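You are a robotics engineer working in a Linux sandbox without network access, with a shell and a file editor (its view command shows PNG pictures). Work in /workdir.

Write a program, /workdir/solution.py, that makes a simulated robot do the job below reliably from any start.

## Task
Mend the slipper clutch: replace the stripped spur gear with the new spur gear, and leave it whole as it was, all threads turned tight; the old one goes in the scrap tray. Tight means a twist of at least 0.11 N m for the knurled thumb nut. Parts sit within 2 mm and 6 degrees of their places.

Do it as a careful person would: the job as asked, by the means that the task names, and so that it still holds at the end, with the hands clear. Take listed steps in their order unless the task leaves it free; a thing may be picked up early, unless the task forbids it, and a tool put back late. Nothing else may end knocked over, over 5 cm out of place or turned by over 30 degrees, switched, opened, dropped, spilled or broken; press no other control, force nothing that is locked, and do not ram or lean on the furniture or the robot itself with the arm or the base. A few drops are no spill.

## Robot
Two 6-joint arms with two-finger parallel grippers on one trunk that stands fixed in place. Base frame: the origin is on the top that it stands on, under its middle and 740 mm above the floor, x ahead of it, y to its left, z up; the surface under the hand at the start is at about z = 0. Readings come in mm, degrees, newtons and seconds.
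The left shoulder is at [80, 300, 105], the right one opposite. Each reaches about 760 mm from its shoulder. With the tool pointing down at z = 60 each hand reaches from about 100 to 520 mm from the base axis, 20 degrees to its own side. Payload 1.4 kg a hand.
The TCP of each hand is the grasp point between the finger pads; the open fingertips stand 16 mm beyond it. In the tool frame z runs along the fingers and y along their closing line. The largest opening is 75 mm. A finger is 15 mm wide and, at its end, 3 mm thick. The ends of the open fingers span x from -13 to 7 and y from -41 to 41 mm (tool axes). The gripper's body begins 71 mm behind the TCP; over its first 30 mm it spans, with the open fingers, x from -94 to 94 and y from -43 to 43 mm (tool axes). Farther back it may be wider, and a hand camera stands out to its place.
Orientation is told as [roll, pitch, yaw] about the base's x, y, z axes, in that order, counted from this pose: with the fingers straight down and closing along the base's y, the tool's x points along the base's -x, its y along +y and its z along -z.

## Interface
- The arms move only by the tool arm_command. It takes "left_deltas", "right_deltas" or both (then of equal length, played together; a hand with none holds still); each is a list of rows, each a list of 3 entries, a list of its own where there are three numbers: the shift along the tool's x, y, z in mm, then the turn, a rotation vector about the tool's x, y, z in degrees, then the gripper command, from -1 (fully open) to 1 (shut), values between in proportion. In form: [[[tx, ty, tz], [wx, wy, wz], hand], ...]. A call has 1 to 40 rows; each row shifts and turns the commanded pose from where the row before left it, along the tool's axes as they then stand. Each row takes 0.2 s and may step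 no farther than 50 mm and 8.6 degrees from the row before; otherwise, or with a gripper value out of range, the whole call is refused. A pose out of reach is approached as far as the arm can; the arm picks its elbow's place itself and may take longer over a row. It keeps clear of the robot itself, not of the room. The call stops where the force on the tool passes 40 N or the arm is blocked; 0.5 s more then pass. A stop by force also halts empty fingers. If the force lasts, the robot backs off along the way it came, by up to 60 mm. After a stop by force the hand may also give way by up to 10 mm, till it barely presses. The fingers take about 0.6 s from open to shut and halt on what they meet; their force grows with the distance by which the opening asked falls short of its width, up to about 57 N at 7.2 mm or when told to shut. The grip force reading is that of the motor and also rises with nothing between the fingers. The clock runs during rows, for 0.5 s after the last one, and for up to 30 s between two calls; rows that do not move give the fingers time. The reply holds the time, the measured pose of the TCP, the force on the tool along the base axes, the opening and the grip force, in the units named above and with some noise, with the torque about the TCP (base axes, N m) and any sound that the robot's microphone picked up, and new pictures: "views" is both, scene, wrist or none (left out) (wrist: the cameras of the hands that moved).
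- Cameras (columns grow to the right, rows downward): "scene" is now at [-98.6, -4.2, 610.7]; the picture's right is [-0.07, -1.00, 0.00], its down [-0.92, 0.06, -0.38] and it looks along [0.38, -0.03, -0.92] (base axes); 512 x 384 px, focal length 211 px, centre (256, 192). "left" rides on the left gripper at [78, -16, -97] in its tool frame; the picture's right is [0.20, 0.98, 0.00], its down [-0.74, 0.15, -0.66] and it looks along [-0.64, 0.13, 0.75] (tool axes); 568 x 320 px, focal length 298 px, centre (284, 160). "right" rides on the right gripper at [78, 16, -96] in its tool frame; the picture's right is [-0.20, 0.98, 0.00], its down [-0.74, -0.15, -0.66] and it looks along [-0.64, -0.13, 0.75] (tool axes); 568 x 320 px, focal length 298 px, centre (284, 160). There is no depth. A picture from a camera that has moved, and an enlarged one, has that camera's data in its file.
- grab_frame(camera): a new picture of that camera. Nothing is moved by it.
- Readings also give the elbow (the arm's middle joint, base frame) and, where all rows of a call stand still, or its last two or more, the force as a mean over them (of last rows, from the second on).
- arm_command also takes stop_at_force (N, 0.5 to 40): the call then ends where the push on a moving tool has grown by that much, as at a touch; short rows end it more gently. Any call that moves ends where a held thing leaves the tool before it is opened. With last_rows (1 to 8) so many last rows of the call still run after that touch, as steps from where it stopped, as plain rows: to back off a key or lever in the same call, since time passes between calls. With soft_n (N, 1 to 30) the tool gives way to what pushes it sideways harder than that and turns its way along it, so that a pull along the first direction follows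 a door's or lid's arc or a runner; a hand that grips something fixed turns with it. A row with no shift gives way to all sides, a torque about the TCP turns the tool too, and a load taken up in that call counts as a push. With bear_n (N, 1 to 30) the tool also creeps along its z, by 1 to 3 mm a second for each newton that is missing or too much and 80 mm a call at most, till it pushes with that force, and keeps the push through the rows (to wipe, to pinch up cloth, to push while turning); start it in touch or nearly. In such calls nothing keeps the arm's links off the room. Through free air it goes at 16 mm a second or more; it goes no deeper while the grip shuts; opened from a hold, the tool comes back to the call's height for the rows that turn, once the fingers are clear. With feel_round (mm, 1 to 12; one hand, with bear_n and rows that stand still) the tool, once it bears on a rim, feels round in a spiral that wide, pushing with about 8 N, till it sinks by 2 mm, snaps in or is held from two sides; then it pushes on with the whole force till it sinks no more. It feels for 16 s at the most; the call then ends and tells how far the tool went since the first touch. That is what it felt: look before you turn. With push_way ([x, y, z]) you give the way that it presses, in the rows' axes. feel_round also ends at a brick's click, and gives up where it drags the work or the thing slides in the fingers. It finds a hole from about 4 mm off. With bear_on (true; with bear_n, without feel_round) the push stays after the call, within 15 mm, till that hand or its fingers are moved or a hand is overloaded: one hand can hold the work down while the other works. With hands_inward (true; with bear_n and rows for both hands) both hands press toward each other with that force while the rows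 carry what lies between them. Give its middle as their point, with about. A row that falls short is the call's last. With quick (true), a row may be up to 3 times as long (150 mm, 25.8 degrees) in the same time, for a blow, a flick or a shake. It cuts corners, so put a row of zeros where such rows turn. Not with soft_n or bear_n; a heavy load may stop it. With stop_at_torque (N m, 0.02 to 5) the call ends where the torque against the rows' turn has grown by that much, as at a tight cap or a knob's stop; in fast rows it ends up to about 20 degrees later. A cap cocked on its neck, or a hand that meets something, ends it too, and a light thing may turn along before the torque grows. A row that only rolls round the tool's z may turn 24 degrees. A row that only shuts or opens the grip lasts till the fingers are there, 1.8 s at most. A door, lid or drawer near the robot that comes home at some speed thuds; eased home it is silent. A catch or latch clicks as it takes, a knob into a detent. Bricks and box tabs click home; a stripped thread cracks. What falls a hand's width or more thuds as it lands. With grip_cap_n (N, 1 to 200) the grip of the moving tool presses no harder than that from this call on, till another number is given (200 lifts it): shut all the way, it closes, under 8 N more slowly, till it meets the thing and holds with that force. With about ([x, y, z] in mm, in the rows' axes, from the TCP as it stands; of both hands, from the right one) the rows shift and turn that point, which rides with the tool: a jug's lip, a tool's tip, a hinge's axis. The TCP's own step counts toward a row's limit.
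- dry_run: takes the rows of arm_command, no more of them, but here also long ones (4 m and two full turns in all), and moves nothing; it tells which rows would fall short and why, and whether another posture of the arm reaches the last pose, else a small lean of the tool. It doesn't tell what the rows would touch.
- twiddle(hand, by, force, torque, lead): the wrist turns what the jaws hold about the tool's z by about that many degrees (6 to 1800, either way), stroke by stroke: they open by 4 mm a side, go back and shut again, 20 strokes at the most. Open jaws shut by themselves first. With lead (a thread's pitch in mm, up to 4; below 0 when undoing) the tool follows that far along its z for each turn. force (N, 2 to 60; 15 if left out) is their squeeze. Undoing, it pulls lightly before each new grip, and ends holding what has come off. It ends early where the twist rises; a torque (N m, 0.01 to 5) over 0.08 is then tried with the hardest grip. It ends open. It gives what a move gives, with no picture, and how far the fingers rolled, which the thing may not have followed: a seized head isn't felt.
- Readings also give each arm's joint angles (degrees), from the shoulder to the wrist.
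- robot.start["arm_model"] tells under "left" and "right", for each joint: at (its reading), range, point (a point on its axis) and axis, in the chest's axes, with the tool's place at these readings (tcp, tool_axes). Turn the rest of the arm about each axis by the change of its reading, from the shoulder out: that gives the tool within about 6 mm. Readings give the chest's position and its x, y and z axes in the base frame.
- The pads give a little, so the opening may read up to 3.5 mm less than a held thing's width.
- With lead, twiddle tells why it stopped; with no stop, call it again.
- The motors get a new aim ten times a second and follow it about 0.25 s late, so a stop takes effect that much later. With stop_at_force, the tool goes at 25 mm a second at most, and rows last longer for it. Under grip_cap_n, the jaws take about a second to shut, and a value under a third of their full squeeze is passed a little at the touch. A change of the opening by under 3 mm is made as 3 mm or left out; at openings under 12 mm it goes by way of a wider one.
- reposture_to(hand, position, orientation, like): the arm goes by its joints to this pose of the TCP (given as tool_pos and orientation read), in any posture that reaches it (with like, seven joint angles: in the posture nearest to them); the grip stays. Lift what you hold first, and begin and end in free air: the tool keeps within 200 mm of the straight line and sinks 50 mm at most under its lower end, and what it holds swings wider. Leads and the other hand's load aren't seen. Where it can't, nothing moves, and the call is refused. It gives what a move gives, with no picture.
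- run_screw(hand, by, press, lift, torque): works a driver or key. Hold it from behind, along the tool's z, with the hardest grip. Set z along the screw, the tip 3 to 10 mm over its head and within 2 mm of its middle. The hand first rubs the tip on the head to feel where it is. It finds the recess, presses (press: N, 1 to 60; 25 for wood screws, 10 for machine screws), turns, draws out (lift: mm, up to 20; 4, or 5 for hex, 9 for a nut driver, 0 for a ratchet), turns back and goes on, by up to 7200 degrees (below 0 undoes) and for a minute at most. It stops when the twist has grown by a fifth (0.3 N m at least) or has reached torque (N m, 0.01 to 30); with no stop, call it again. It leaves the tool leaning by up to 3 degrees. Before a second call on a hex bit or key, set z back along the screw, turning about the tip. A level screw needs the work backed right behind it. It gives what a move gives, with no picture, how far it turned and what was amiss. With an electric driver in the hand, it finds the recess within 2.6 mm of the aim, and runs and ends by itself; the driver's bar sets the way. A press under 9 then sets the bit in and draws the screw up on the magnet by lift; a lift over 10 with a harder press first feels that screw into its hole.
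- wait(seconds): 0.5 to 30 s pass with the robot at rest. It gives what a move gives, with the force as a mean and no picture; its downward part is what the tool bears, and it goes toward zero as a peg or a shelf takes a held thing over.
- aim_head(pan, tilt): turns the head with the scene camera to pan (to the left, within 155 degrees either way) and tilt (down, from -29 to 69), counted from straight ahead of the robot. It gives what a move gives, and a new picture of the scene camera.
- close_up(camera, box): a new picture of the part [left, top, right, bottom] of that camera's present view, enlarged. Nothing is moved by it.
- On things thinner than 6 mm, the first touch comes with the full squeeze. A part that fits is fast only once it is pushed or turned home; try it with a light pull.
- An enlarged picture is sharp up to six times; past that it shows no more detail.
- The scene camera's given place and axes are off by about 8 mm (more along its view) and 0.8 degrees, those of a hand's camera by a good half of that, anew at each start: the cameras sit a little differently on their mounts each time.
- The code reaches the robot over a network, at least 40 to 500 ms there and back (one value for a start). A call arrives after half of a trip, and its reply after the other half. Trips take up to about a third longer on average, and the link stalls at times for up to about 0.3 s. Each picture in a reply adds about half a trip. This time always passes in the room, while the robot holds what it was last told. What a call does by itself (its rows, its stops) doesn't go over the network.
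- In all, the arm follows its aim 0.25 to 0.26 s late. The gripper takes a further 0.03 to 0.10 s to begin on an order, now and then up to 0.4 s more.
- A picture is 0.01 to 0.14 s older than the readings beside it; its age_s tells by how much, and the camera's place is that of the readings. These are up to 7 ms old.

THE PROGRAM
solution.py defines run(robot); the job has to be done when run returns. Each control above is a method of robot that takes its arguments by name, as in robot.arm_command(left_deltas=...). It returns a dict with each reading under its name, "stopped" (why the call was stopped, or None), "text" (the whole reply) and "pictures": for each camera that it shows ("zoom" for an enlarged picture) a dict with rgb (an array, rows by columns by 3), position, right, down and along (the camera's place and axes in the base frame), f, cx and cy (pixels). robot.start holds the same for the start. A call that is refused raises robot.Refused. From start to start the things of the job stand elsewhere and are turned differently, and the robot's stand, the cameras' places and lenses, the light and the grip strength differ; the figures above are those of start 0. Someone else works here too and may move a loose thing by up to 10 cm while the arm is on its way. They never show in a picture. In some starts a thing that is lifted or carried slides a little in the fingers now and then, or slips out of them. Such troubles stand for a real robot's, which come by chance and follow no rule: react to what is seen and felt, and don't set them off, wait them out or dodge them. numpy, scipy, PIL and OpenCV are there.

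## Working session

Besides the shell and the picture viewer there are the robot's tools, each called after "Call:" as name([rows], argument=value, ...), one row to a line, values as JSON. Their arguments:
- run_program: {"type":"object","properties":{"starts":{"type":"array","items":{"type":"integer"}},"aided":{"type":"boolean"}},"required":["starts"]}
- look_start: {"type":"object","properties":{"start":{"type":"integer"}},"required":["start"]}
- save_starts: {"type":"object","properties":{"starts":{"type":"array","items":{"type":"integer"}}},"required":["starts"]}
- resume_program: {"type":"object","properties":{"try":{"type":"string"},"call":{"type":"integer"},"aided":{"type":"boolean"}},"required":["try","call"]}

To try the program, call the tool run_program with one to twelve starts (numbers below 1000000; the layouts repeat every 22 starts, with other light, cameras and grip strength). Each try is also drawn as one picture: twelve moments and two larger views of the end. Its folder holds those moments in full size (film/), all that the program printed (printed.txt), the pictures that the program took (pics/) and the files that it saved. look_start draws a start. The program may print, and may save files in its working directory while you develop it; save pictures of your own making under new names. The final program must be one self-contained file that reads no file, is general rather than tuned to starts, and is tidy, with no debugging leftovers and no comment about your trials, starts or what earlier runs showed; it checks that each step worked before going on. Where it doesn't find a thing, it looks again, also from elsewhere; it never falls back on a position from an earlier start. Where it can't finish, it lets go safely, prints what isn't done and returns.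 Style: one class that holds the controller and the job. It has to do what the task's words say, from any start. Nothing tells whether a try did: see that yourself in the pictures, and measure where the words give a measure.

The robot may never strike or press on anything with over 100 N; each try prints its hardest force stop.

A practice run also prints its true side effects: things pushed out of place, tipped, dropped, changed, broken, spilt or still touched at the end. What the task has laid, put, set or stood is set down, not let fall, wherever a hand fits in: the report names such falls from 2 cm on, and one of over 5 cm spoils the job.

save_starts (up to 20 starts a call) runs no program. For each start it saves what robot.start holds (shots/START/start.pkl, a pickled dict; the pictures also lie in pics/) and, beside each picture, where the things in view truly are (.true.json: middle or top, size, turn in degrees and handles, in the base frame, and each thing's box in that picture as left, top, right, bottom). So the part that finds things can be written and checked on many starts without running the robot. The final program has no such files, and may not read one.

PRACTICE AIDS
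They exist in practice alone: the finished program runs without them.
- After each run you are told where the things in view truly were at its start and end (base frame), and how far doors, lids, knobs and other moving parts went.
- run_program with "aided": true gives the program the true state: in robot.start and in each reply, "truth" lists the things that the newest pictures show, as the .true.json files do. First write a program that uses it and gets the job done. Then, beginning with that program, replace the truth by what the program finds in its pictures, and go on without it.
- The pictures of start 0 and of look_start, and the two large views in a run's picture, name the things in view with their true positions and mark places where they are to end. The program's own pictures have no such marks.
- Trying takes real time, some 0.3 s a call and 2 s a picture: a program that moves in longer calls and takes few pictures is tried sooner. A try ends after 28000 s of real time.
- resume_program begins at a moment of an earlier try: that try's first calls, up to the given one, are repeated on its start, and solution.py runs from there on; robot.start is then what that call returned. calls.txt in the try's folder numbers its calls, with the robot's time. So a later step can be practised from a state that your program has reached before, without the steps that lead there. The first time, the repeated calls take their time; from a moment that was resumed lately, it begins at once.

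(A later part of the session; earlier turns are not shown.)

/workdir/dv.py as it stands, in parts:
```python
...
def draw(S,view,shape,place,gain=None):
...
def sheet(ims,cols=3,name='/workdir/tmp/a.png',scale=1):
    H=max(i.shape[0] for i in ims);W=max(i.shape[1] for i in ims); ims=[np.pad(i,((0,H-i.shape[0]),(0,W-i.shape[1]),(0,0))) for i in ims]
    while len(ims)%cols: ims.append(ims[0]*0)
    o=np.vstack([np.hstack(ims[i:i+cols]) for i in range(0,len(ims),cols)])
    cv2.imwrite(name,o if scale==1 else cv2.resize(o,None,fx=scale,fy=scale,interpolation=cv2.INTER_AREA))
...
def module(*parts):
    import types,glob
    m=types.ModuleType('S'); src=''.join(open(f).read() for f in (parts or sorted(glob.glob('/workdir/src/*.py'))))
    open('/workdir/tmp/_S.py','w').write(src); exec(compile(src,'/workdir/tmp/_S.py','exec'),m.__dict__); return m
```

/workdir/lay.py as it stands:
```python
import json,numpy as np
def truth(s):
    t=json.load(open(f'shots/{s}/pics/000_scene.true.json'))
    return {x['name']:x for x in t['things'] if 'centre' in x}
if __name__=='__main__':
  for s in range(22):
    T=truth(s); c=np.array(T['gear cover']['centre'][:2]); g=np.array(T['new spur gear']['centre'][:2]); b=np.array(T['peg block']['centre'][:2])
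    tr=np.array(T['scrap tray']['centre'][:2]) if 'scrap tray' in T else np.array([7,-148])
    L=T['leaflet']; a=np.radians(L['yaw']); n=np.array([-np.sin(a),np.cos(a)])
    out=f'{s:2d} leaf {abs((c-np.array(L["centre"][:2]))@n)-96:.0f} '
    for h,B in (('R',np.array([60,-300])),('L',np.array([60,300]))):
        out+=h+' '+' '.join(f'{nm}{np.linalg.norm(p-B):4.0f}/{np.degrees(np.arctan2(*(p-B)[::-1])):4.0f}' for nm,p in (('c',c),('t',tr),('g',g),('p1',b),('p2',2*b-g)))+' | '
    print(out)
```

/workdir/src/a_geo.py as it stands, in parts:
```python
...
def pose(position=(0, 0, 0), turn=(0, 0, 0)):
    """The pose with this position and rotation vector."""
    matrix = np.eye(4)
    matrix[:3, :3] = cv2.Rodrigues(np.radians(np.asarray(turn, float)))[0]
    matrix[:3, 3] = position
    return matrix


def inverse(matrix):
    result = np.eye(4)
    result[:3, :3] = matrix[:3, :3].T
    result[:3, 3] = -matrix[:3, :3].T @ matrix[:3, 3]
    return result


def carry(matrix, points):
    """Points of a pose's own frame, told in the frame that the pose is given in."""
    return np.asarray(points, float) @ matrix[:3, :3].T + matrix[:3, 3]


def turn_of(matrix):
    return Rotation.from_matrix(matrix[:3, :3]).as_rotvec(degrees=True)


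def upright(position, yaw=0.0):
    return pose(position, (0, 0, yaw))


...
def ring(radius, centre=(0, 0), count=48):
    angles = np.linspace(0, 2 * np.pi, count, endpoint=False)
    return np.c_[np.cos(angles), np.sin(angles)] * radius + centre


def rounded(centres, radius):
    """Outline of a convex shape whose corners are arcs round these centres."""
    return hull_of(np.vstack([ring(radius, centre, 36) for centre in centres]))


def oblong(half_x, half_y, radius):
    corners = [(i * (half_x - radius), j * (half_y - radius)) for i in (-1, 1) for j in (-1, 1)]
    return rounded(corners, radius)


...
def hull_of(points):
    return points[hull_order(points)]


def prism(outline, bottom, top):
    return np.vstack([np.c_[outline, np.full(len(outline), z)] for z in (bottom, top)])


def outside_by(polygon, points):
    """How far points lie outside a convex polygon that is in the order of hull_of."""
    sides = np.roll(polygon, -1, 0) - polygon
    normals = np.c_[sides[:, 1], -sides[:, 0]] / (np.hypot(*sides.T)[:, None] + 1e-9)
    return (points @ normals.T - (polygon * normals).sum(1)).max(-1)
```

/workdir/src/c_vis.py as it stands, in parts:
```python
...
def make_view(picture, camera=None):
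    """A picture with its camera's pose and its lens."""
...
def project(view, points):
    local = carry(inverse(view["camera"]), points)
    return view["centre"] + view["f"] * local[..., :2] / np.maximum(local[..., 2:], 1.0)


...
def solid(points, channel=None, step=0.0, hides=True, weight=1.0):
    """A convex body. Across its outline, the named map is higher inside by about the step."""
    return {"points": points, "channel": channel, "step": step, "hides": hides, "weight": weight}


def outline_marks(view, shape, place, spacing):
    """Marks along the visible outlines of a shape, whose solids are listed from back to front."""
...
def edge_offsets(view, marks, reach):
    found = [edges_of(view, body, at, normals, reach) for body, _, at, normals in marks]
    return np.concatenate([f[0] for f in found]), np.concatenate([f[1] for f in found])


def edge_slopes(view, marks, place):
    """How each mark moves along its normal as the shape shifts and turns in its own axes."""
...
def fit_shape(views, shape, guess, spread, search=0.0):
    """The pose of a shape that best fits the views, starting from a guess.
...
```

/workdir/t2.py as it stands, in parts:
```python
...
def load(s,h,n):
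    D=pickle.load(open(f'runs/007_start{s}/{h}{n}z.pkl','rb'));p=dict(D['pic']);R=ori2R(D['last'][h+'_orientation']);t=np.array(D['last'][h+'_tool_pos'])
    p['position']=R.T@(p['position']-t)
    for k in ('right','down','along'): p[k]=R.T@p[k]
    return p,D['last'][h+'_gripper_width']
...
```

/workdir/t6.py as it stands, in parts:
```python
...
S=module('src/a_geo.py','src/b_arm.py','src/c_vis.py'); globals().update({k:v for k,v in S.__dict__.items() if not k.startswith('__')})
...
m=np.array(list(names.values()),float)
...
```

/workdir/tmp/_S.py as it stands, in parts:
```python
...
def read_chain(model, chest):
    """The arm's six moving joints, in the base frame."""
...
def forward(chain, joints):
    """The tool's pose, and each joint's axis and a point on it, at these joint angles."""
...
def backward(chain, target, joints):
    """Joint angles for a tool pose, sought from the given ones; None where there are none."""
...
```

View /workdir/tmp/a.png

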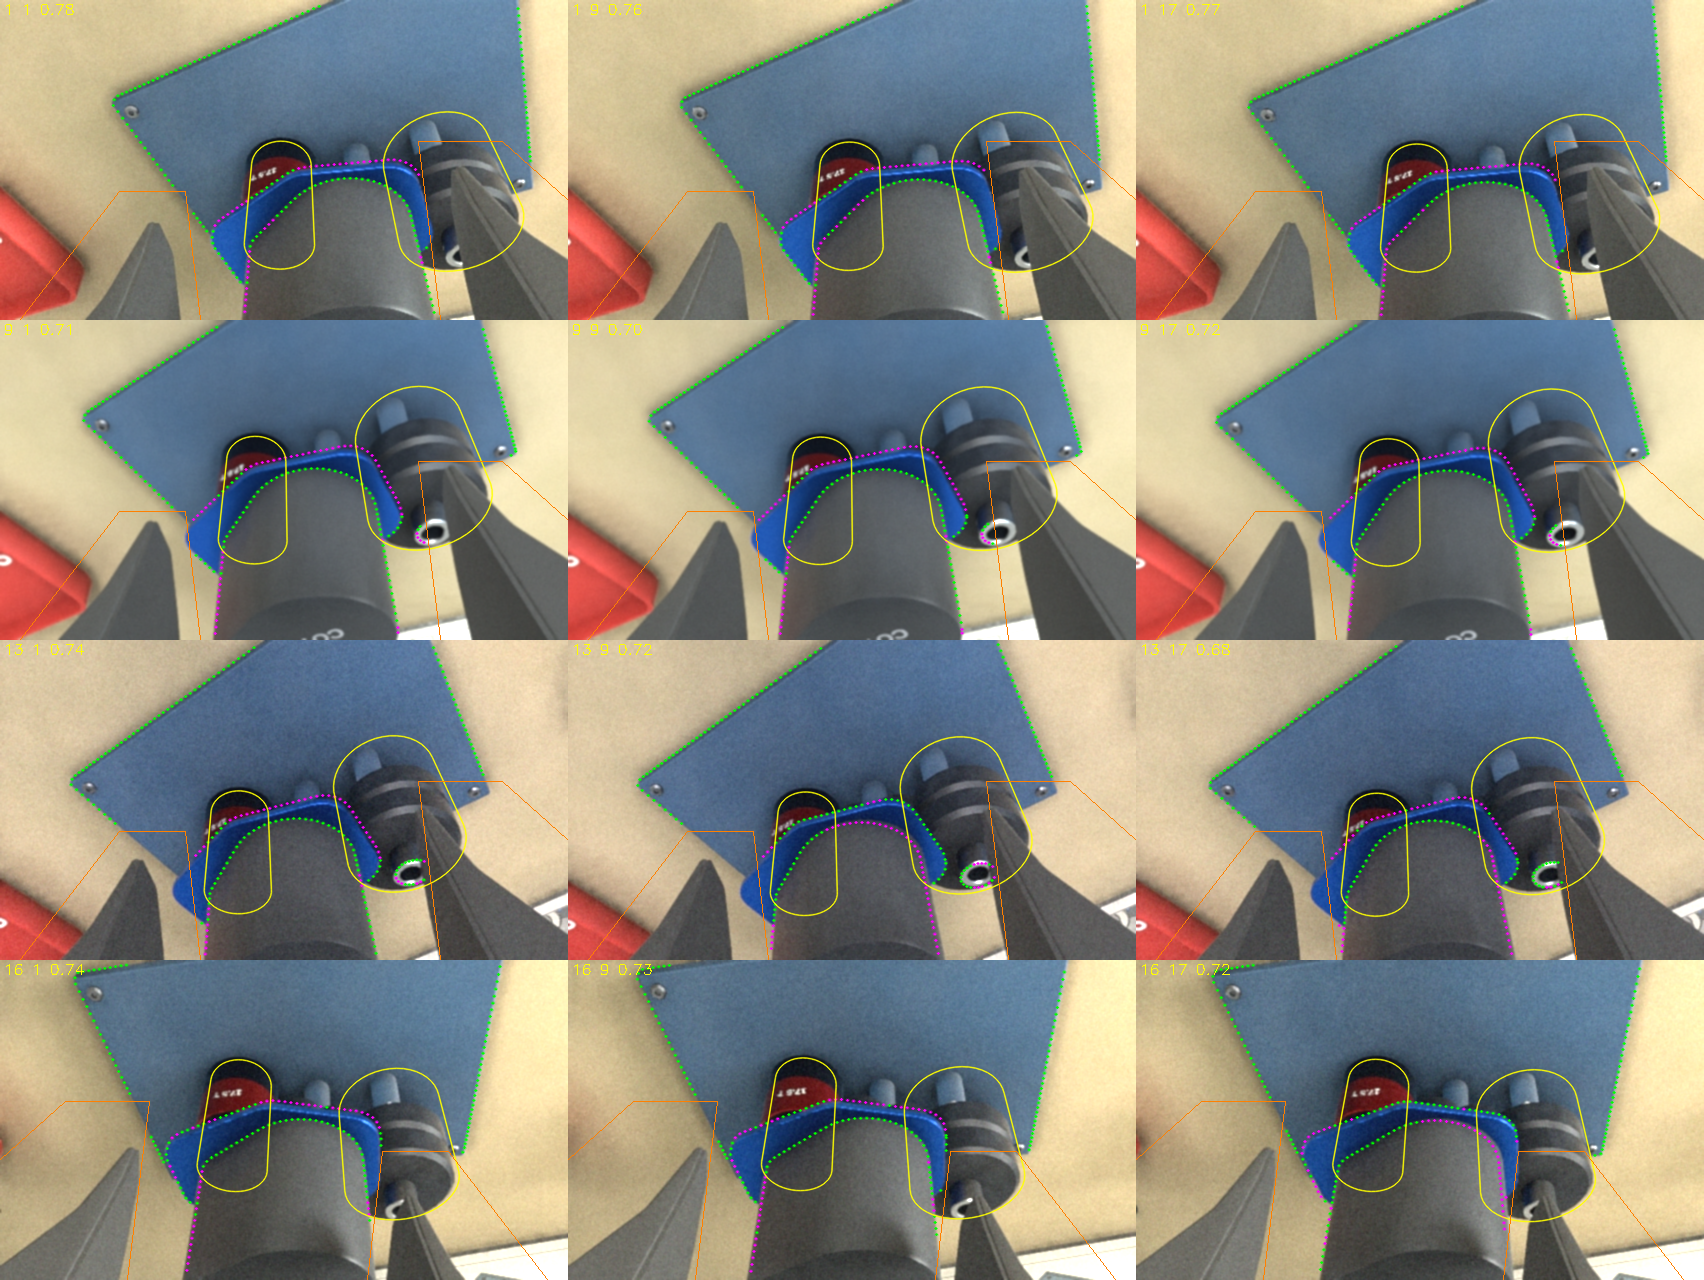

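```bash
cd /workdir; cat > ba.py <<'EOF'
import numpy as np
def bundle(S,groups,names,prior,iters=5,spread=(10,10,10,3,3,3),reach=5,verbose=True):
    """groups: [views, place, modelfn]; refines names (dict) jointly with the poses."""
    keys=list(names); m=np.array([names[k] for k in keys],float); m0=m.copy(); W=np.array([1/prior.get(k,2.0)**2 for k in keys])
    for it in range(iters):
        H=np.diag(W); g=W*(m0-m); allr=[]; back=[]; cache={}
        for G in groups:
            vs,T,fn=G[:3]
            if fn not in cache:
                cache[fn]=(fn(dict(zip(keys,m))),[fn(dict(zip(keys,m+0.05*np.eye(len(m))[j]))) for j in range(len(m))])
            shape,alts=cache[fn]
            r=[];Jm=[];Jp=[]
            for v in vs:
                for mk in S.outline_marks(v,shape,T,6):
                    off,tr=S.edge_offsets(v,[mk],reach); i=[j for j,b in enumerate(shape) if b is mk[0]][0]; ok=tr>0.3
                    if not ok.any(): continue
                    P=mk[2][ok]; d=lambda pts:S.outside_by(S.hull_of(S.project(v,S.carry(T,pts))),P); d0=d(shape[i]['points'])
                    J=np.zeros((ok.sum(),len(m)))
                    for j,a in enumerate(alts):
                        if a[i]['points'].shape!=shape[i]['points'].shape or np.abs(a[i]['points']-shape[i]['points']).max()>1e-9: J[:,j]=(d0-d(a[i]['points']))/0.05
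                    r.append(off[ok]);Jm.append(J);Jp.append(S.edge_slopes(v,[mk],T)[ok])
            if not r: back.append(None); continue
            r=np.concatenate(r);Jm=np.vstack(Jm);Jp=np.vstack(Jp); w=1/(1+(r/(2.5 if it<2 else 1.0))**2); allr.append(r)
            sp=G[3] if len(G)>3 else spread
            A=np.linalg.inv(Jp.T@(Jp*w[:,None])+np.diag(1/np.square(sp))); B=Jp.T@(Jm*w[:,None]); bp=Jp.T@(w*r)
            H+=Jm.T@(Jm*w[:,None])-B.T@A@B; g+=Jm.T@(w*r)-B.T@A@bp; back.append((A,B,bp))
        dm=np.linalg.solve(H,g); m+=dm
        for G,b in zip(groups,back):
            if b: d=b[0]@(b[2]-b[1]@dm); G[1]=G[1]@S.pose(d[:3],d[3:])
        if verbose: print('median',np.median(np.abs(np.concatenate(allr))).round(3),end='; ')
    print(); return {k:round(float(v),2) for k,v in zip(keys,m)}
EOF
cat > t7.py <<'EOF'
from t6 import *
from ba import bundle
out=pickle.load(open('tmp/cal.pkl','rb'))
names=dict(bx=86,by=62.5,bz=4,m0=-21,m0y=12.3,m1=7.5,m1y=21,m2=41,m2y=10.7,mr=12.6,mz0=60.5,mz=63,cr=26.5,cr2=12,cx=29.5,cz=120.3,cz0=63,tx=-43,ty=22.3,tr=7,tz=72,sr=24.5,sr2=10,sz=65.5,px=29,nr=10,nz0=106.5,nz=116,plr=17,plz=85,plz0=80)
def base(m):
    return [solid(prism(oblong(m['bx'],m['by'],2),0,m['bz']),'blue',0.3),
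      solid(prism(ring(25,(-43,22)),8,59)),
      solid(prism(ring(15,(29,0)),4,60)),
      solid(prism(rounded([(m[k],s*m[k+'y']) for k in ('m0','m1','m2') for s in(-1,1)],m['mr']),m['mz0'],m['mz']),'blue',0.25),
      solid(prism(ring(m['tr'],(m['tx'],m['ty'])),m['tz'],m['tz']),'light',0.2)]
def covered(m): return base(m)+[solid(prism(hull_of(np.vstack([ring(m['cr']),ring(m['cr2'],(m['cx'],0))])),m['cz0'],m['cz']),'grey',0.15)]
def opened(m): return base(m)+[solid(prism(hull_of(np.vstack([ring(m['sr']),ring(m['sr2'],(m['px'],0))])),m['mz'],m['sz']),'blue',-0.3),
      solid(prism(ring(7.5,(m['px'],0)),67,80.5)),
      solid(prism(ring(22),72,80)),
      solid(prism(ring(m['plr']),m['plz0'],m['plz']),'blue',0.1),
      solid(prism(ring(7.5),85,106)),
      solid(prism(ring(m['nr']),m['nz0'],m['nz']),'red',0.25)]
G=[[[o[0]],o[1],covered] for s in out for o in out[s][:18]]
C=upright((314.7,-130.7,0),-45)
for run,fn,ns in (('006',opened,range(6)),('005',covered,range(7))):
  for i in ns:
    vs=[]
    for n in (f'v{i}z',f'v{i}')[run=='005':]:
        v=make_view(pickle.load(open(f'runs/{run}_start1/{n}.pkl','rb'))['pic']); k=v['f']/297.5
        v['hidden']=[hull_of((np.array(P,float)-[284,160])*k+v['centre']) for P in ([(200,128),(214,128),(240,330),(40,330),(90,260)],[(382,96),(398,96),(580,250),(580,330),(410,330)])]; vs.append(v)
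    T,sh,_=fit_shape(vs[-1:],fn(names),C,[10,10,10,3,3,3],search=20); G.append([vs,T,fn])
r=bundle(S,G,names,dict(cr=0.02,mz=1,cz0=1),iters=7); print(r)
sheet([draw(S,g[0][0],g[2](r),g[1]) for g in [G[1],G[20],G[39],G[60],G[72],G[75],G[77],G[79],G[83]]])
pickle.dump(r,open('tmp/m.pkl','wb'))
res={s:[] for s in out}
for s in out:
    for o in out[s]:
        T,sh,info=fit_shape([o[0]],covered(r),o[1],[10,10,10,3,3,3]); res[s].append((o[0]['camera'],T,sh,info,o[4],o[5]))
    print(np.array([x[2] for x in res[s]]))
pickle.dump(res,open('tmp/cal2.pkl','wb'))
EOF
time python3 t7.py
```

```text
median 0.425; median 0.276; median 0.254; median 0.229; median 0.223; median 0.22; median 0.219; 
{'bx': 82.88, 'by': 60.6, 'bz': 4.96, 'm0': -19.47, 'm0y': 11.57, 'm1': 7.83, 'm1y': 19.8, 'm2': 39.02, 'm2y': 10.01, 'mr': 12.79, 'mz0': 58.84, 'mz': 61.24, 'cr': 26.51, 'cr2': 12.47, 'cx': 28.29, 'cz': 116.51, 'cz0': 61.23, 'tx': -41.3, 'ty': 21.64, 'tr': 7.0, 'tz': 69.35, 'sr': 23.19, 'sr2': 8.91, 'sz': 63.61, 'px': 28.6, 'nr': 9.61, 'nz0': 103.58, 'nz': 112.19, 'plr': 16.64, 'plz': 82.51, 'plz0': 78.07}
[0.97 0.95 0.96 0.99 0.97 0.97 0.96 0.97 0.97 0.93 0.91 0.92 0.98 0.9  0.92 0.93 0.96 0.94 0.96 0.95 0.94 0.98 0.96 0.97]
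[0.93 0.89 0.96 0.95 0.98 0.98 0.96 0.95 0.92 0.9  0.93 0.9  0.9  0.85 0.93 0.9  0.94 0.9  0.93 0.95 0.95 0.92 0.92 0.93]
[0.97 0.93 0.96 0.94 0.99 0.99 0.96 0.95 0.95 0.94 0.94 0.92 0.91 0.82 0.94 0.92 0.95 0.95 0.95 0.95 0.95 0.96 0.97 0.96]
[0.96 0.91 0.93 0.92 0.96 0.98 0.92 0.91 0.97 0.9  0.94 0.87 0.96 0.85 0.94 0.88 0.96 0.92 0.96 0.95 0.97 0.97 0.96 0.97]
real	0m17.780s
user	0m17.483s
sys	0m0.460s
```

View /workdir/tmp/a.png

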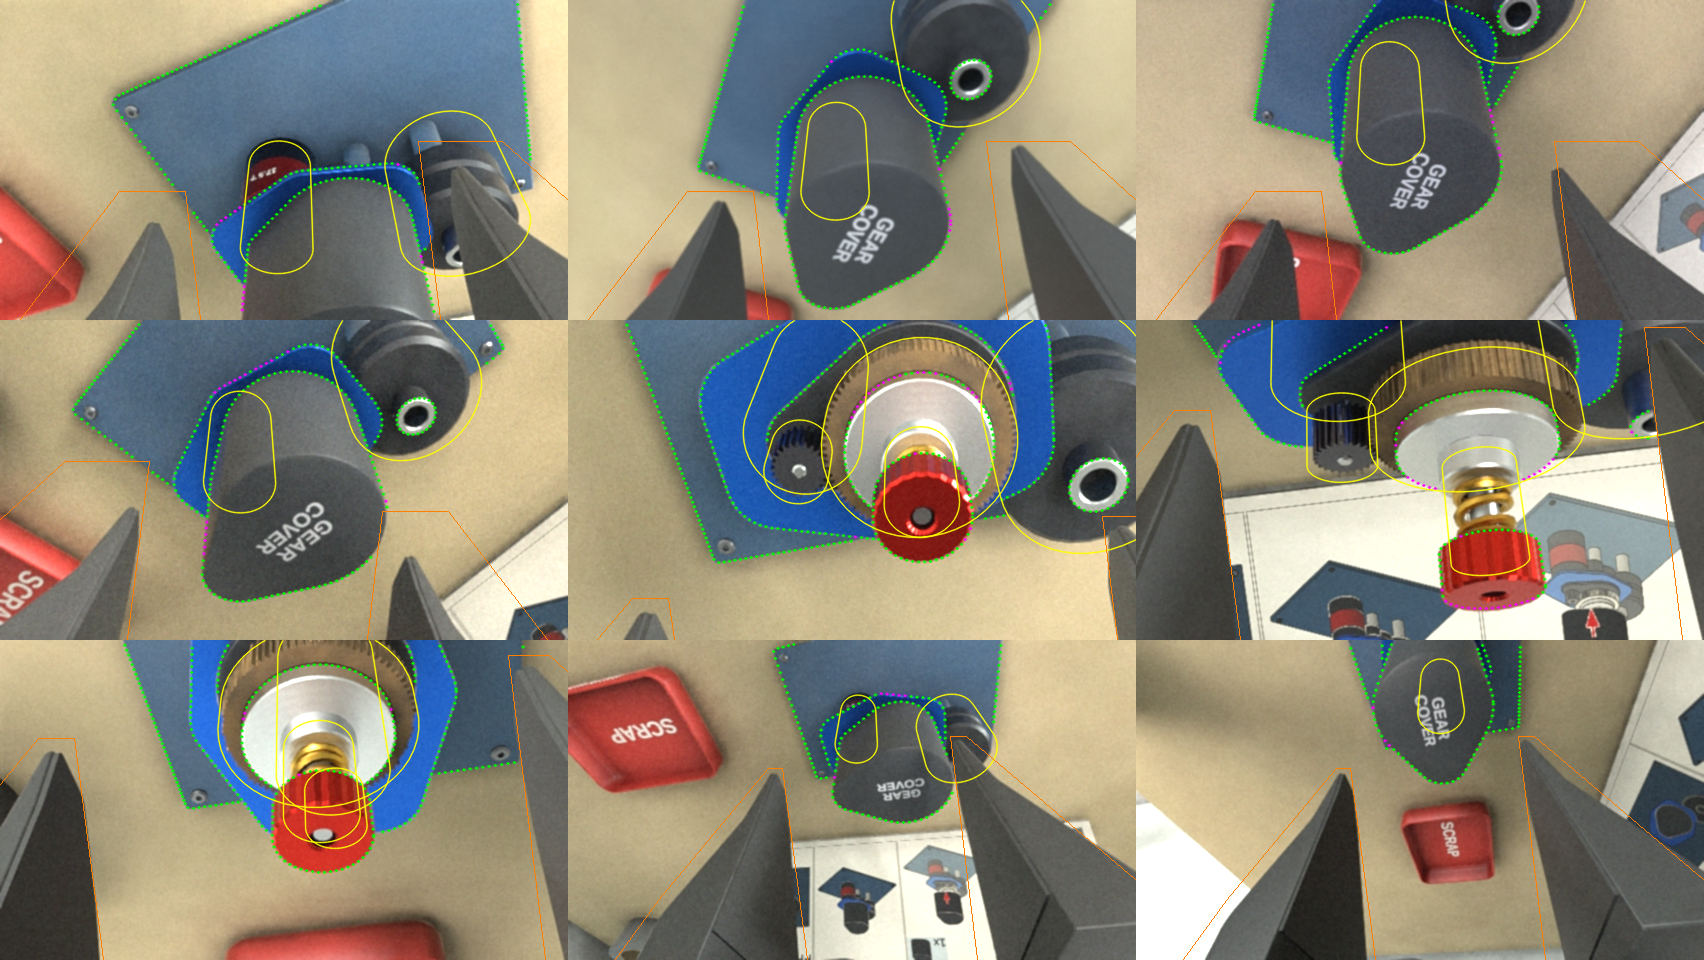

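```bash
cd /workdir; cat > t8.py <<'EOF'
from t6 import *
res=pickle.load(open('tmp/cal2.pkl','rb'))
def torque(chain,q):
    tool,ax,pt=forward(chain,q)
    ms=[(1.4,(pt[1]+pt[2])/2,1),(1.0,(pt[2]+pt[3])/2,2),(0.45,pt[4],3),(0.45,pt[5],4),(0.7,carry(tool,(-35,0,-90)),5)]
    return np.array([sum(m*9.81e-3*np.cross(c-pt[j],(0,0,-1))@ax[j] for m,c,l in ms if l>=j) for j in range(6)])
for s in res:
    h='left' if s==16 else 'right'; ch=read_chain(pickle.load(open(f'runs/010_start{s}/arm.pkl','rb'))[h],pose((0,0,105)))
    c=truth(s)['gear cover']; C=upright((*c['centre'][:2],0),c['yaw'])@pose((-7.4,0,0))
    R=res[s]; mount=[inverse(x[4])@x[0] for x in R]; M=pose(np.mean([m[:3,3] for m in mount],0),Rotation.from_matrix([m[:3,:3] for m in mount]).mean().as_rotvec(degrees=True))
    Q=[backward(ch,x[0]@inverse(M),x[5]) for x in R]; TQ=[torque(ch,q) for q in Q]
    def errs(x):
        E=[]
        for (cam,T,sh,info,rd_,q0),q,tq in zip(R,Q,TQ):
            camt=forward(ch,q+x[:6]+np.r_[0,x[16:20],0]*tq)[0]@M@pose(x[6:9],x[9:12])
            meas=inverse(cam)@T; meas[:3,3]*=1.03+x[15]/100
            pred=inverse(camt)@C@upright((x[12],x[13],0),x[14])
            D=pose((0,0,-90))@inverse(pred)@meas@pose((0,0,90)); E.append(np.r_[D[:3,3],turn_of(D)])
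        return np.array(E)
    for sag in (0.001,1):
        r=least_squares(lambda x:np.r_[(errs(x)/[.3,.3,.3,.2,.2,.2]).ravel(),x/np.r_[[2]*6,[4]*3,[.5]*3,1,1,.3,2,[sag]*4]],np.zeros(20),loss='soft_l1')
        E=errs(r.x); print(s,'dq',r.x[:6],'mount',r.x[6:12],'C',r.x[12:15],'scale',r.x[15].round(2),'sag',r.x[16:],'\n   rms',E.std(0))
    if s in(9,): print(np.c_[E,Q])
print(TQ[0])
EOF
time python3 t8.py
```

```text
1 dq [ 0.01 -0.35  1.1   0.77  2.44  0.45] mount [-5.08  2.42  3.57 -0.31  0.01  0.21] C [-0.51 -6.35 -0.13] scale 0.23 sag [-0.  0.  0. -0.] 
   rms [0.7  0.25 0.19 0.11 0.08 0.13]
1 dq [ 0.13  0.46 -1.1   1.18  2.44  0.51] mount [-5.1   0.84  5.86 -0.25 -0.01  0.2 ] C [-0.37 -3.74 -0.08] scale -0.17 sag [-0.03  0.2   0.36 -2.07] 
   rms [0.56 0.18 0.19 0.09 0.13 0.13]
9 dq [ 1.63 -0.13  0.38 -2.4   1.36 -0.33] mount [-3.7   8.32  3.27 -0.44 -0.32 -0.13] C [3.33 7.65 0.5 ] scale -0.41 sag [0. 0. 0. 0.] 
   rms [0.58 0.3  0.3  0.15 0.08 0.13]
9 dq [ 1.52 -1.43  0.59 -2.01  1.35 -0.4 ] mount [-3.66  5.81  6.54 -0.46 -0.31 -0.13] C [2.89 4.41 0.46] scale -1.03 sag [ 0.09 -0.    0.4   1.68] 
   rms [0.61 0.26 0.3  0.17 0.05 0.13]
[[  1.12  -0.34   0.13  -0.02  -0.05  -0.13  24.82  15.29  81.12  83.77  90.02   0.04]
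 [ -0.42  -0.2   -0.04   0.42   0.06   0.06  24.73   0.5  103.14  68.31  90.06  -0.12]
 [  0.15   0.12  -0.59  -0.24  -0.03  -0.01  23.11  14.22  82.41  83.23  90.11  33.24]
 [ -0.12   0.22  -0.12  -0.11   0.08   0.22  25.54   6.82  87.16  76.    96.93  35.09]
 [ -0.43  -0.08  -0.84  -0.19   0.03   0.06  21.61  12.05  85.    82.68  90.04  66.79]
 [  2.    -0.68  -0.6    0.06   0.04  -0.17  30.6    7.8   95.42  75.18  97.55  75.8 ]
 [ -0.42   0.04  -0.17  -0.24  -0.05   0.17  23.12  14.35  81.99  83.72  90.15  33.12]
 [  0.31   0.35  -0.04  -0.11   0.07   0.04  25.37   6.94  87.21  75.95  96.7   34.92]
 [ -0.24   0.15  -0.04   0.02   0.02   0.1   24.88  15.2   81.32  83.74  89.91  -0.21]
 [ -0.02   0.24   0.19   0.41   0.06   0.05  24.95   0.54 103.04  68.33  90.12   0.3 ]
 [  0.2    0.12   0.01  -0.09  -0.05   0.09  26.72  14.05  82.53  83.21  90.09 -33.14]
 [ -0.28  -0.13   0.01  -0.09   0.09  -0.08  24.     6.99  87.02  76.22  82.9  -35.43]
 [  0.55   0.    -0.11   0.03   0.02  -0.05  27.87  11.88  85.51  82.42  90.   -66.8 ]
 [ -0.01   0.08  -0.39  -0.06   0.01  -0.33  18.73   7.47  95.55  75.12  82.25 -76.39]
 [ -0.4    0.18   0.07  -0.05  -0.06   0.15  26.75  13.98  82.59  83.33  90.06 -33.  ]
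 [  0.29  -0.33   0.12  -0.11   0.08  -0.19  24.09   7.03  87.05  76.1   82.86 -35.23]
 [  0.05   0.19   0.14   0.    -0.05   0.06  24.94  15.04  81.32  83.51  90.2   -0.03]
 [ -0.39   0.12   0.15   0.4    0.06   0.03  24.78   0.65 102.99  68.48  89.79  -0.03]
 [ -0.62   0.16   0.41   0.1   -0.01   0.12  24.95  14.56  82.47  82.99  90.06   0.03]
 [  0.83  -0.5    0.14   0.08   0.02  -0.16  24.95  14.77  82.18  82.78  90.04   0.26]
 [  1.2   -0.3    0.44   0.07  -0.06  -0.16  24.96  14.84  82.25  82.88  90.09   0.27]
 [ -0.19   0.34  -0.08  -0.     0.01   0.09  24.73  14.93  82.1   82.91  90.03  -0.21]
 [  0.28  -0.17   0.22   0.07  -0.03  -0.04  24.78  14.89  81.98  83.19  90.05   0.27]
 [ -0.15  -0.08   0.15   0.02  -0.01   0.05  24.86  15.03  81.66  83.27  90.05  -0.07]]
13 dq [-0.38  0.12  0.32  0.13 -1.36 -2.53] mount [ 1.07  2.08 -2.09 -0.24  0.11 -0.08] C [-0.3  -0.92  0.01] scale -0.4 sag [-0.  0.  0. -0.] 
   rms [0.43 0.4  0.39 0.17 0.07 0.13]
13 dq [-0.42  0.92  1.01  0.51 -1.37 -2.66] mount [ 1.05  0.43 -0.3  -0.23  0.1  -0.09] C [ 0.21 -0.08  0.11] scale -0.47 sag [-0.1  -0.28  0.78 -0.51] 
   rms [0.38 0.29 0.36 0.13 0.09 0.13]
16 dq [ 3.24  0.42 -0.46 -4.56  2.09  2.85] mount [ 2.7  -2.55 -4.97 -0.22  0.1  -0.14] C [-0.31 11.2  -1.6 ] scale -1.21 sag [ 0.  0.  0. -0.] 
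   rms [0.61 0.29 0.32 0.18 0.08 0.17]
16 dq [ 3.34 -0.55 -2.53 -4.05  2.11  3.02] mount [ 2.7  -4.75 -1.65 -0.22  0.1  -0.14] C [-0.31 10.04 -1.54] scale -1.73 sag [ 0.1   0.33  0.26 -0.69] 
   rms [0.55 0.42 0.31 0.16 0.08 0.17]
[ 0.    7.6   5.27  0.12 -0.    0.  ]
real	1m51.711s
user	1m51.794s
sys	0m0.096s
```

```bash
cd /workdir
cat > t9.py <<'EOF'
from t6 import *
from ba import bundle
import t2,functools
names=dict(f0=6.0,b0=-3.8,t0=2.0,z1=13.5,f1=7,t1=3,b1=-5.7,zb=0,bb=-17,z2=-12,f2=8.3,t2=6.5,b2=-25,z3=-55,f3=11,t3=25,b3=-55,i2=0.0,i3=0.5)
@functools.cache
def fn(w):
    def model(m):
        out=[]
        for lo in (1,0):
          for s in (-1,1):
            L0=[(m['f0'],0,15.7),(m['f0'],m['t0'],15.7),(m['b0'],0,15.7),(m['b0'],m['t0'],15.7),(m['f1'],m['t1'],m['z1']),(m['f1'],0,m['z1']),(m['bb'],0,m['zb'])]
            L2=[(m['f2'],m['t2'],m['z2']),(m['f2'],m['i2'],m['z2']),(m['b2'],m['i2'],m['z2'])]
            L3=[(m['f3'],m['t3'],m['z3']),(m['f3'],m['i3'],m['z3']),(m['b3'],m['i3'],m['z3'])]
            P=np.array(L0+L2 if lo else L2+L3,float); P[:,1]=s*(P[:,1]+w/2)
            out.append(solid(P,'light',-0.25))
        return out
    return model
def marks2(view,shape,place,spacing,old=S.outline_marks):
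    # pieces of one finger hide each other's joint
    out=[]
    for i,b in enumerate(shape):
        others=[dict(o,channel=None) for j,o in enumerate(shape) if j!=i]
        out+=old(view,[b]+others,place,spacing)
    return out
S.outline_marks=marks2
G=[];ims=[]
for h in ('right','left'):
    for s in [1,2,3,4,6,7,8,9,10,12,13,14]:
        for n in (75,37):
            p,w=t2.load(s,h,n); v=make_view(p); vs=[v]
            if n==75:
                D=pickle.load(open(f'runs/007_start{s}/{h}75.pkl','rb'))['pic']; q=dict(p); q.update(rgb=D['rgb'],f=D['f'],cx=D['cx'],cy=D['cy']); vs.append(make_view(q))
            f=fn(75.0 if n==75 else 38.0)
            T,sh,_=fit_shape(vs[:1],f(names),np.eye(4),[4,4,4,.4,.4,.4],search=12)
            G.append([vs,T,f,(5,5,5,.1,.1,.1),(h,s,n)])
r=bundle(S,G,names,dict(f0=0.01,z3=0.01,i2=.05,i3=0.3),iters=10,reach=6); print(r)
A=[]
for g in G:
    T,sh,_=fit_shape(g[0][:1],g[2](r),np.eye(4),[4,4,4,.4,.4,.4],search=12); g[1]=T; A.append(np.r_[T[:3,3],turn_of(T),sh])
A=np.array(A); print(np.c_[A[::2],A[1::2,:3]-A[::2,:3]]); print(A.mean(0))
sheet([draw(S,G[i][0][j],G[i][2](r),G[i][1]) for i,j in ((0,0),(0,1),(3,0),(24,0),(26,1),(27,0))])
EOF
time python3 t9.py
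```

```text
median 0.441; median 0.243; median 0.137; median 0.117; median 0.105; median 0.1; median 0.098; median 0.097; median 0.096; median 0.095; 
{'f0': 6.0, 'b0': -4.64, 't0': 2.86, 'z1': 13.02, 'f1': 7.31, 't1': 2.16, 'b1': -5.7, 'zb': 1.32, 'bb': -17.3, 'z2': -12.26, 'f2': 7.17, 't2': 7.25, 'b2': -27.47, 'z3': -55.0, 'f3': 8.33, 't3': 24.3, 'b3': -63.71, 'i2': 0.41, 'i3': 2.68}
[[ 3.44  5.92 -6.64  0.38  0.58 -0.2   1.    0.02 -0.02 -0.07]
 [-8.7   3.92  6.77  0.15  0.38 -0.09  0.88  0.24  0.07 -0.31]
 [-4.75 -4.34  0.48  0.29  0.49 -0.02  1.    0.4  -0.17 -0.18]
 [-6.71 -5.2  -1.75  0.14  0.6  -0.07  1.    0.14  0.07 -0.06]
 [ 2.2   2.26  0.9  -0.3   0.26  0.11  0.91  0.24 -0.04 -0.43]
 [ 2.69  0.96 -1.01 -0.    0.14  0.3   0.98  0.12  0.13 -0.22]
 [-3.2  -5.62  5.06  0.13  0.3   0.46  0.98  0.45  0.25 -0.67]
 [ 7.16  5.08  0.37 -0.01  0.45 -0.17  0.99  0.33 -0.18 -0.64]
 [ 0.63  5.28 -3.68 -0.09  0.28  0.07  1.    0.37  0.38  0.11]
 [ 6.72 -0.12 -0.95  0.48  0.5  -0.26  0.48  1.5   1.77 -2.87]
 [ 0.48 -0.51  0.8   0.28  0.35 -0.08  0.77  0.2   0.06 -0.2 ]
 [-0.21 -3.77 -3.73 -0.02  0.4   0.12  0.99  0.27  0.19 -0.23]
 [ 3.26 -2.47  1.24  0.27  0.17  0.08  1.    0.3  -0.32 -0.45]
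 [-0.14  2.79 -0.   -0.48  0.27  0.39  1.    0.36 -0.14 -0.17]
 [-3.53 -0.12 -3.72 -0.19 -0.01  0.18  1.    0.19 -0.15 -0.12]
 [ 0.35 -0.44 -5.16  0.05  0.14  0.08  1.    0.32 -0.14 -0.15]
 [-2.08  3.09 -0.91 -0.14  0.32 -0.09  0.98  0.31 -0.25 -0.21]
 [-4.95 -2.38 -1.26  0.06  0.41 -0.08  1.    0.09 -0.16 -0.19]
 [-5.19  2.08 12.78  0.28  0.32 -0.06  0.99  0.4  -0.28 -0.68]
 [-4.75  6.67 -1.25 -0.28  0.26  0.09  1.    0.35 -0.1  -0.13]
 [ 4.25 -1.52 -2.51 -0.15  0.41  0.13  0.99  0.18  0.09  0.05]
 [-0.75 -3.32  1.62 -0.01  0.27 -0.16  0.99  0.14 -0.11 -0.29]
 [-0.43  0.18 -6.13 -0.28  0.33  0.19  1.    0.2  -0.08 -0.17]
 [ 5.96  3.24 -2.7  -0.48  0.27  0.29  0.99  0.31 -0.15 -0.23]]
[-0.19  0.5  -0.65 -0.02  0.28  0.04  0.96]
real	0m25.901s
user	0m25.374s
sys	0m0.668s
```

View /workdir/tmp/a.png

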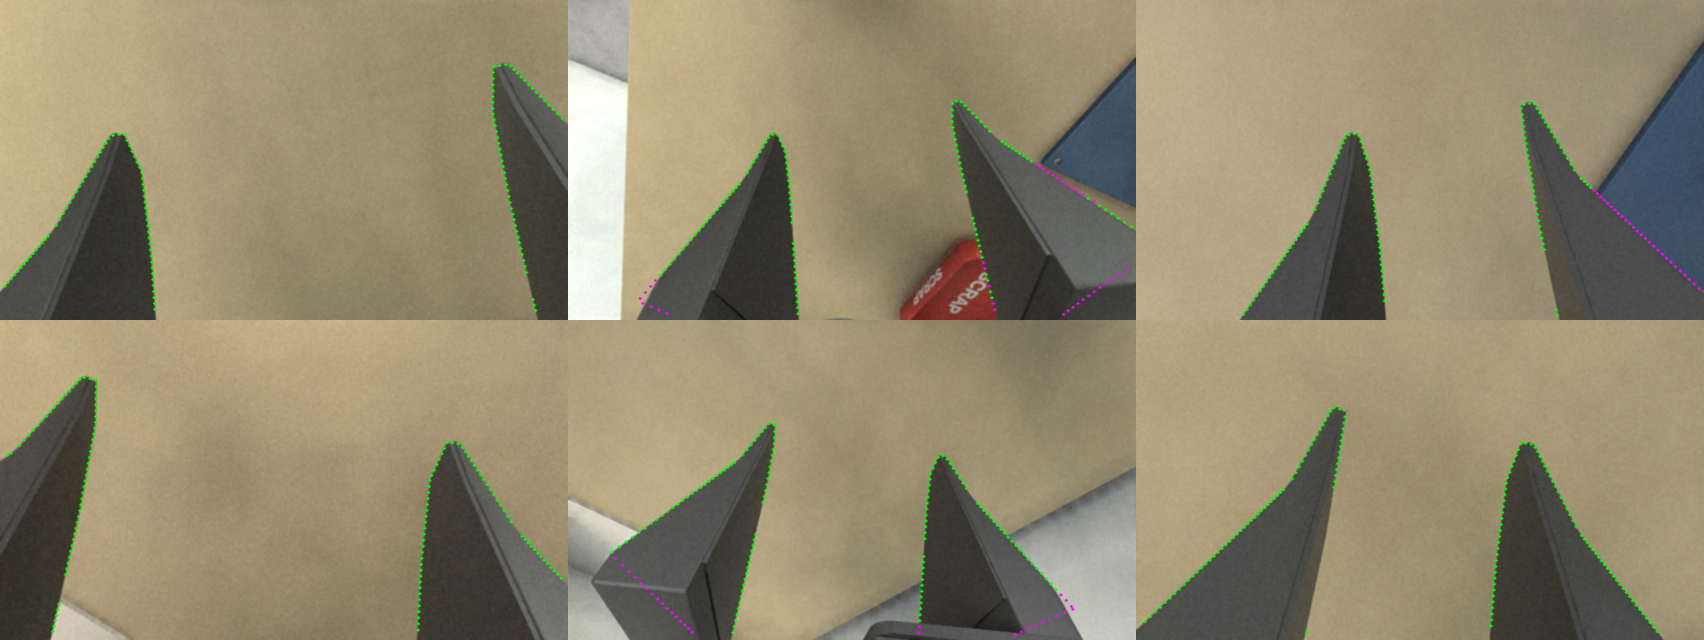

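```bash
cd /workdir; ls; wc -l src/*.py *.py
```

```text
ba.py
dv.py
kin.py
lay.py
lib0.py
mk.sh
pics
runs
shots
show.py
solution.py
src
start0
t1.py
t2.py
t3.py
t4.py
t5.py
t6.py
t7.py
t8.py
t9.py
tmp
  106 src/a_geo.py
   45 src/b_arm.py
  184 src/c_vis.py
   31 ba.py
   22 dv.py
   45 kin.py
   13 lay.py
   56 lib0.py
   12 show.py
   77 solution.py
   25 t1.py
   33 t2.py
   17 t3.py
   40 t4.py
   52 t5.py
   35 t6.py
   35 t7.py
   24 t8.py
   41 t9.py
  893 total
```

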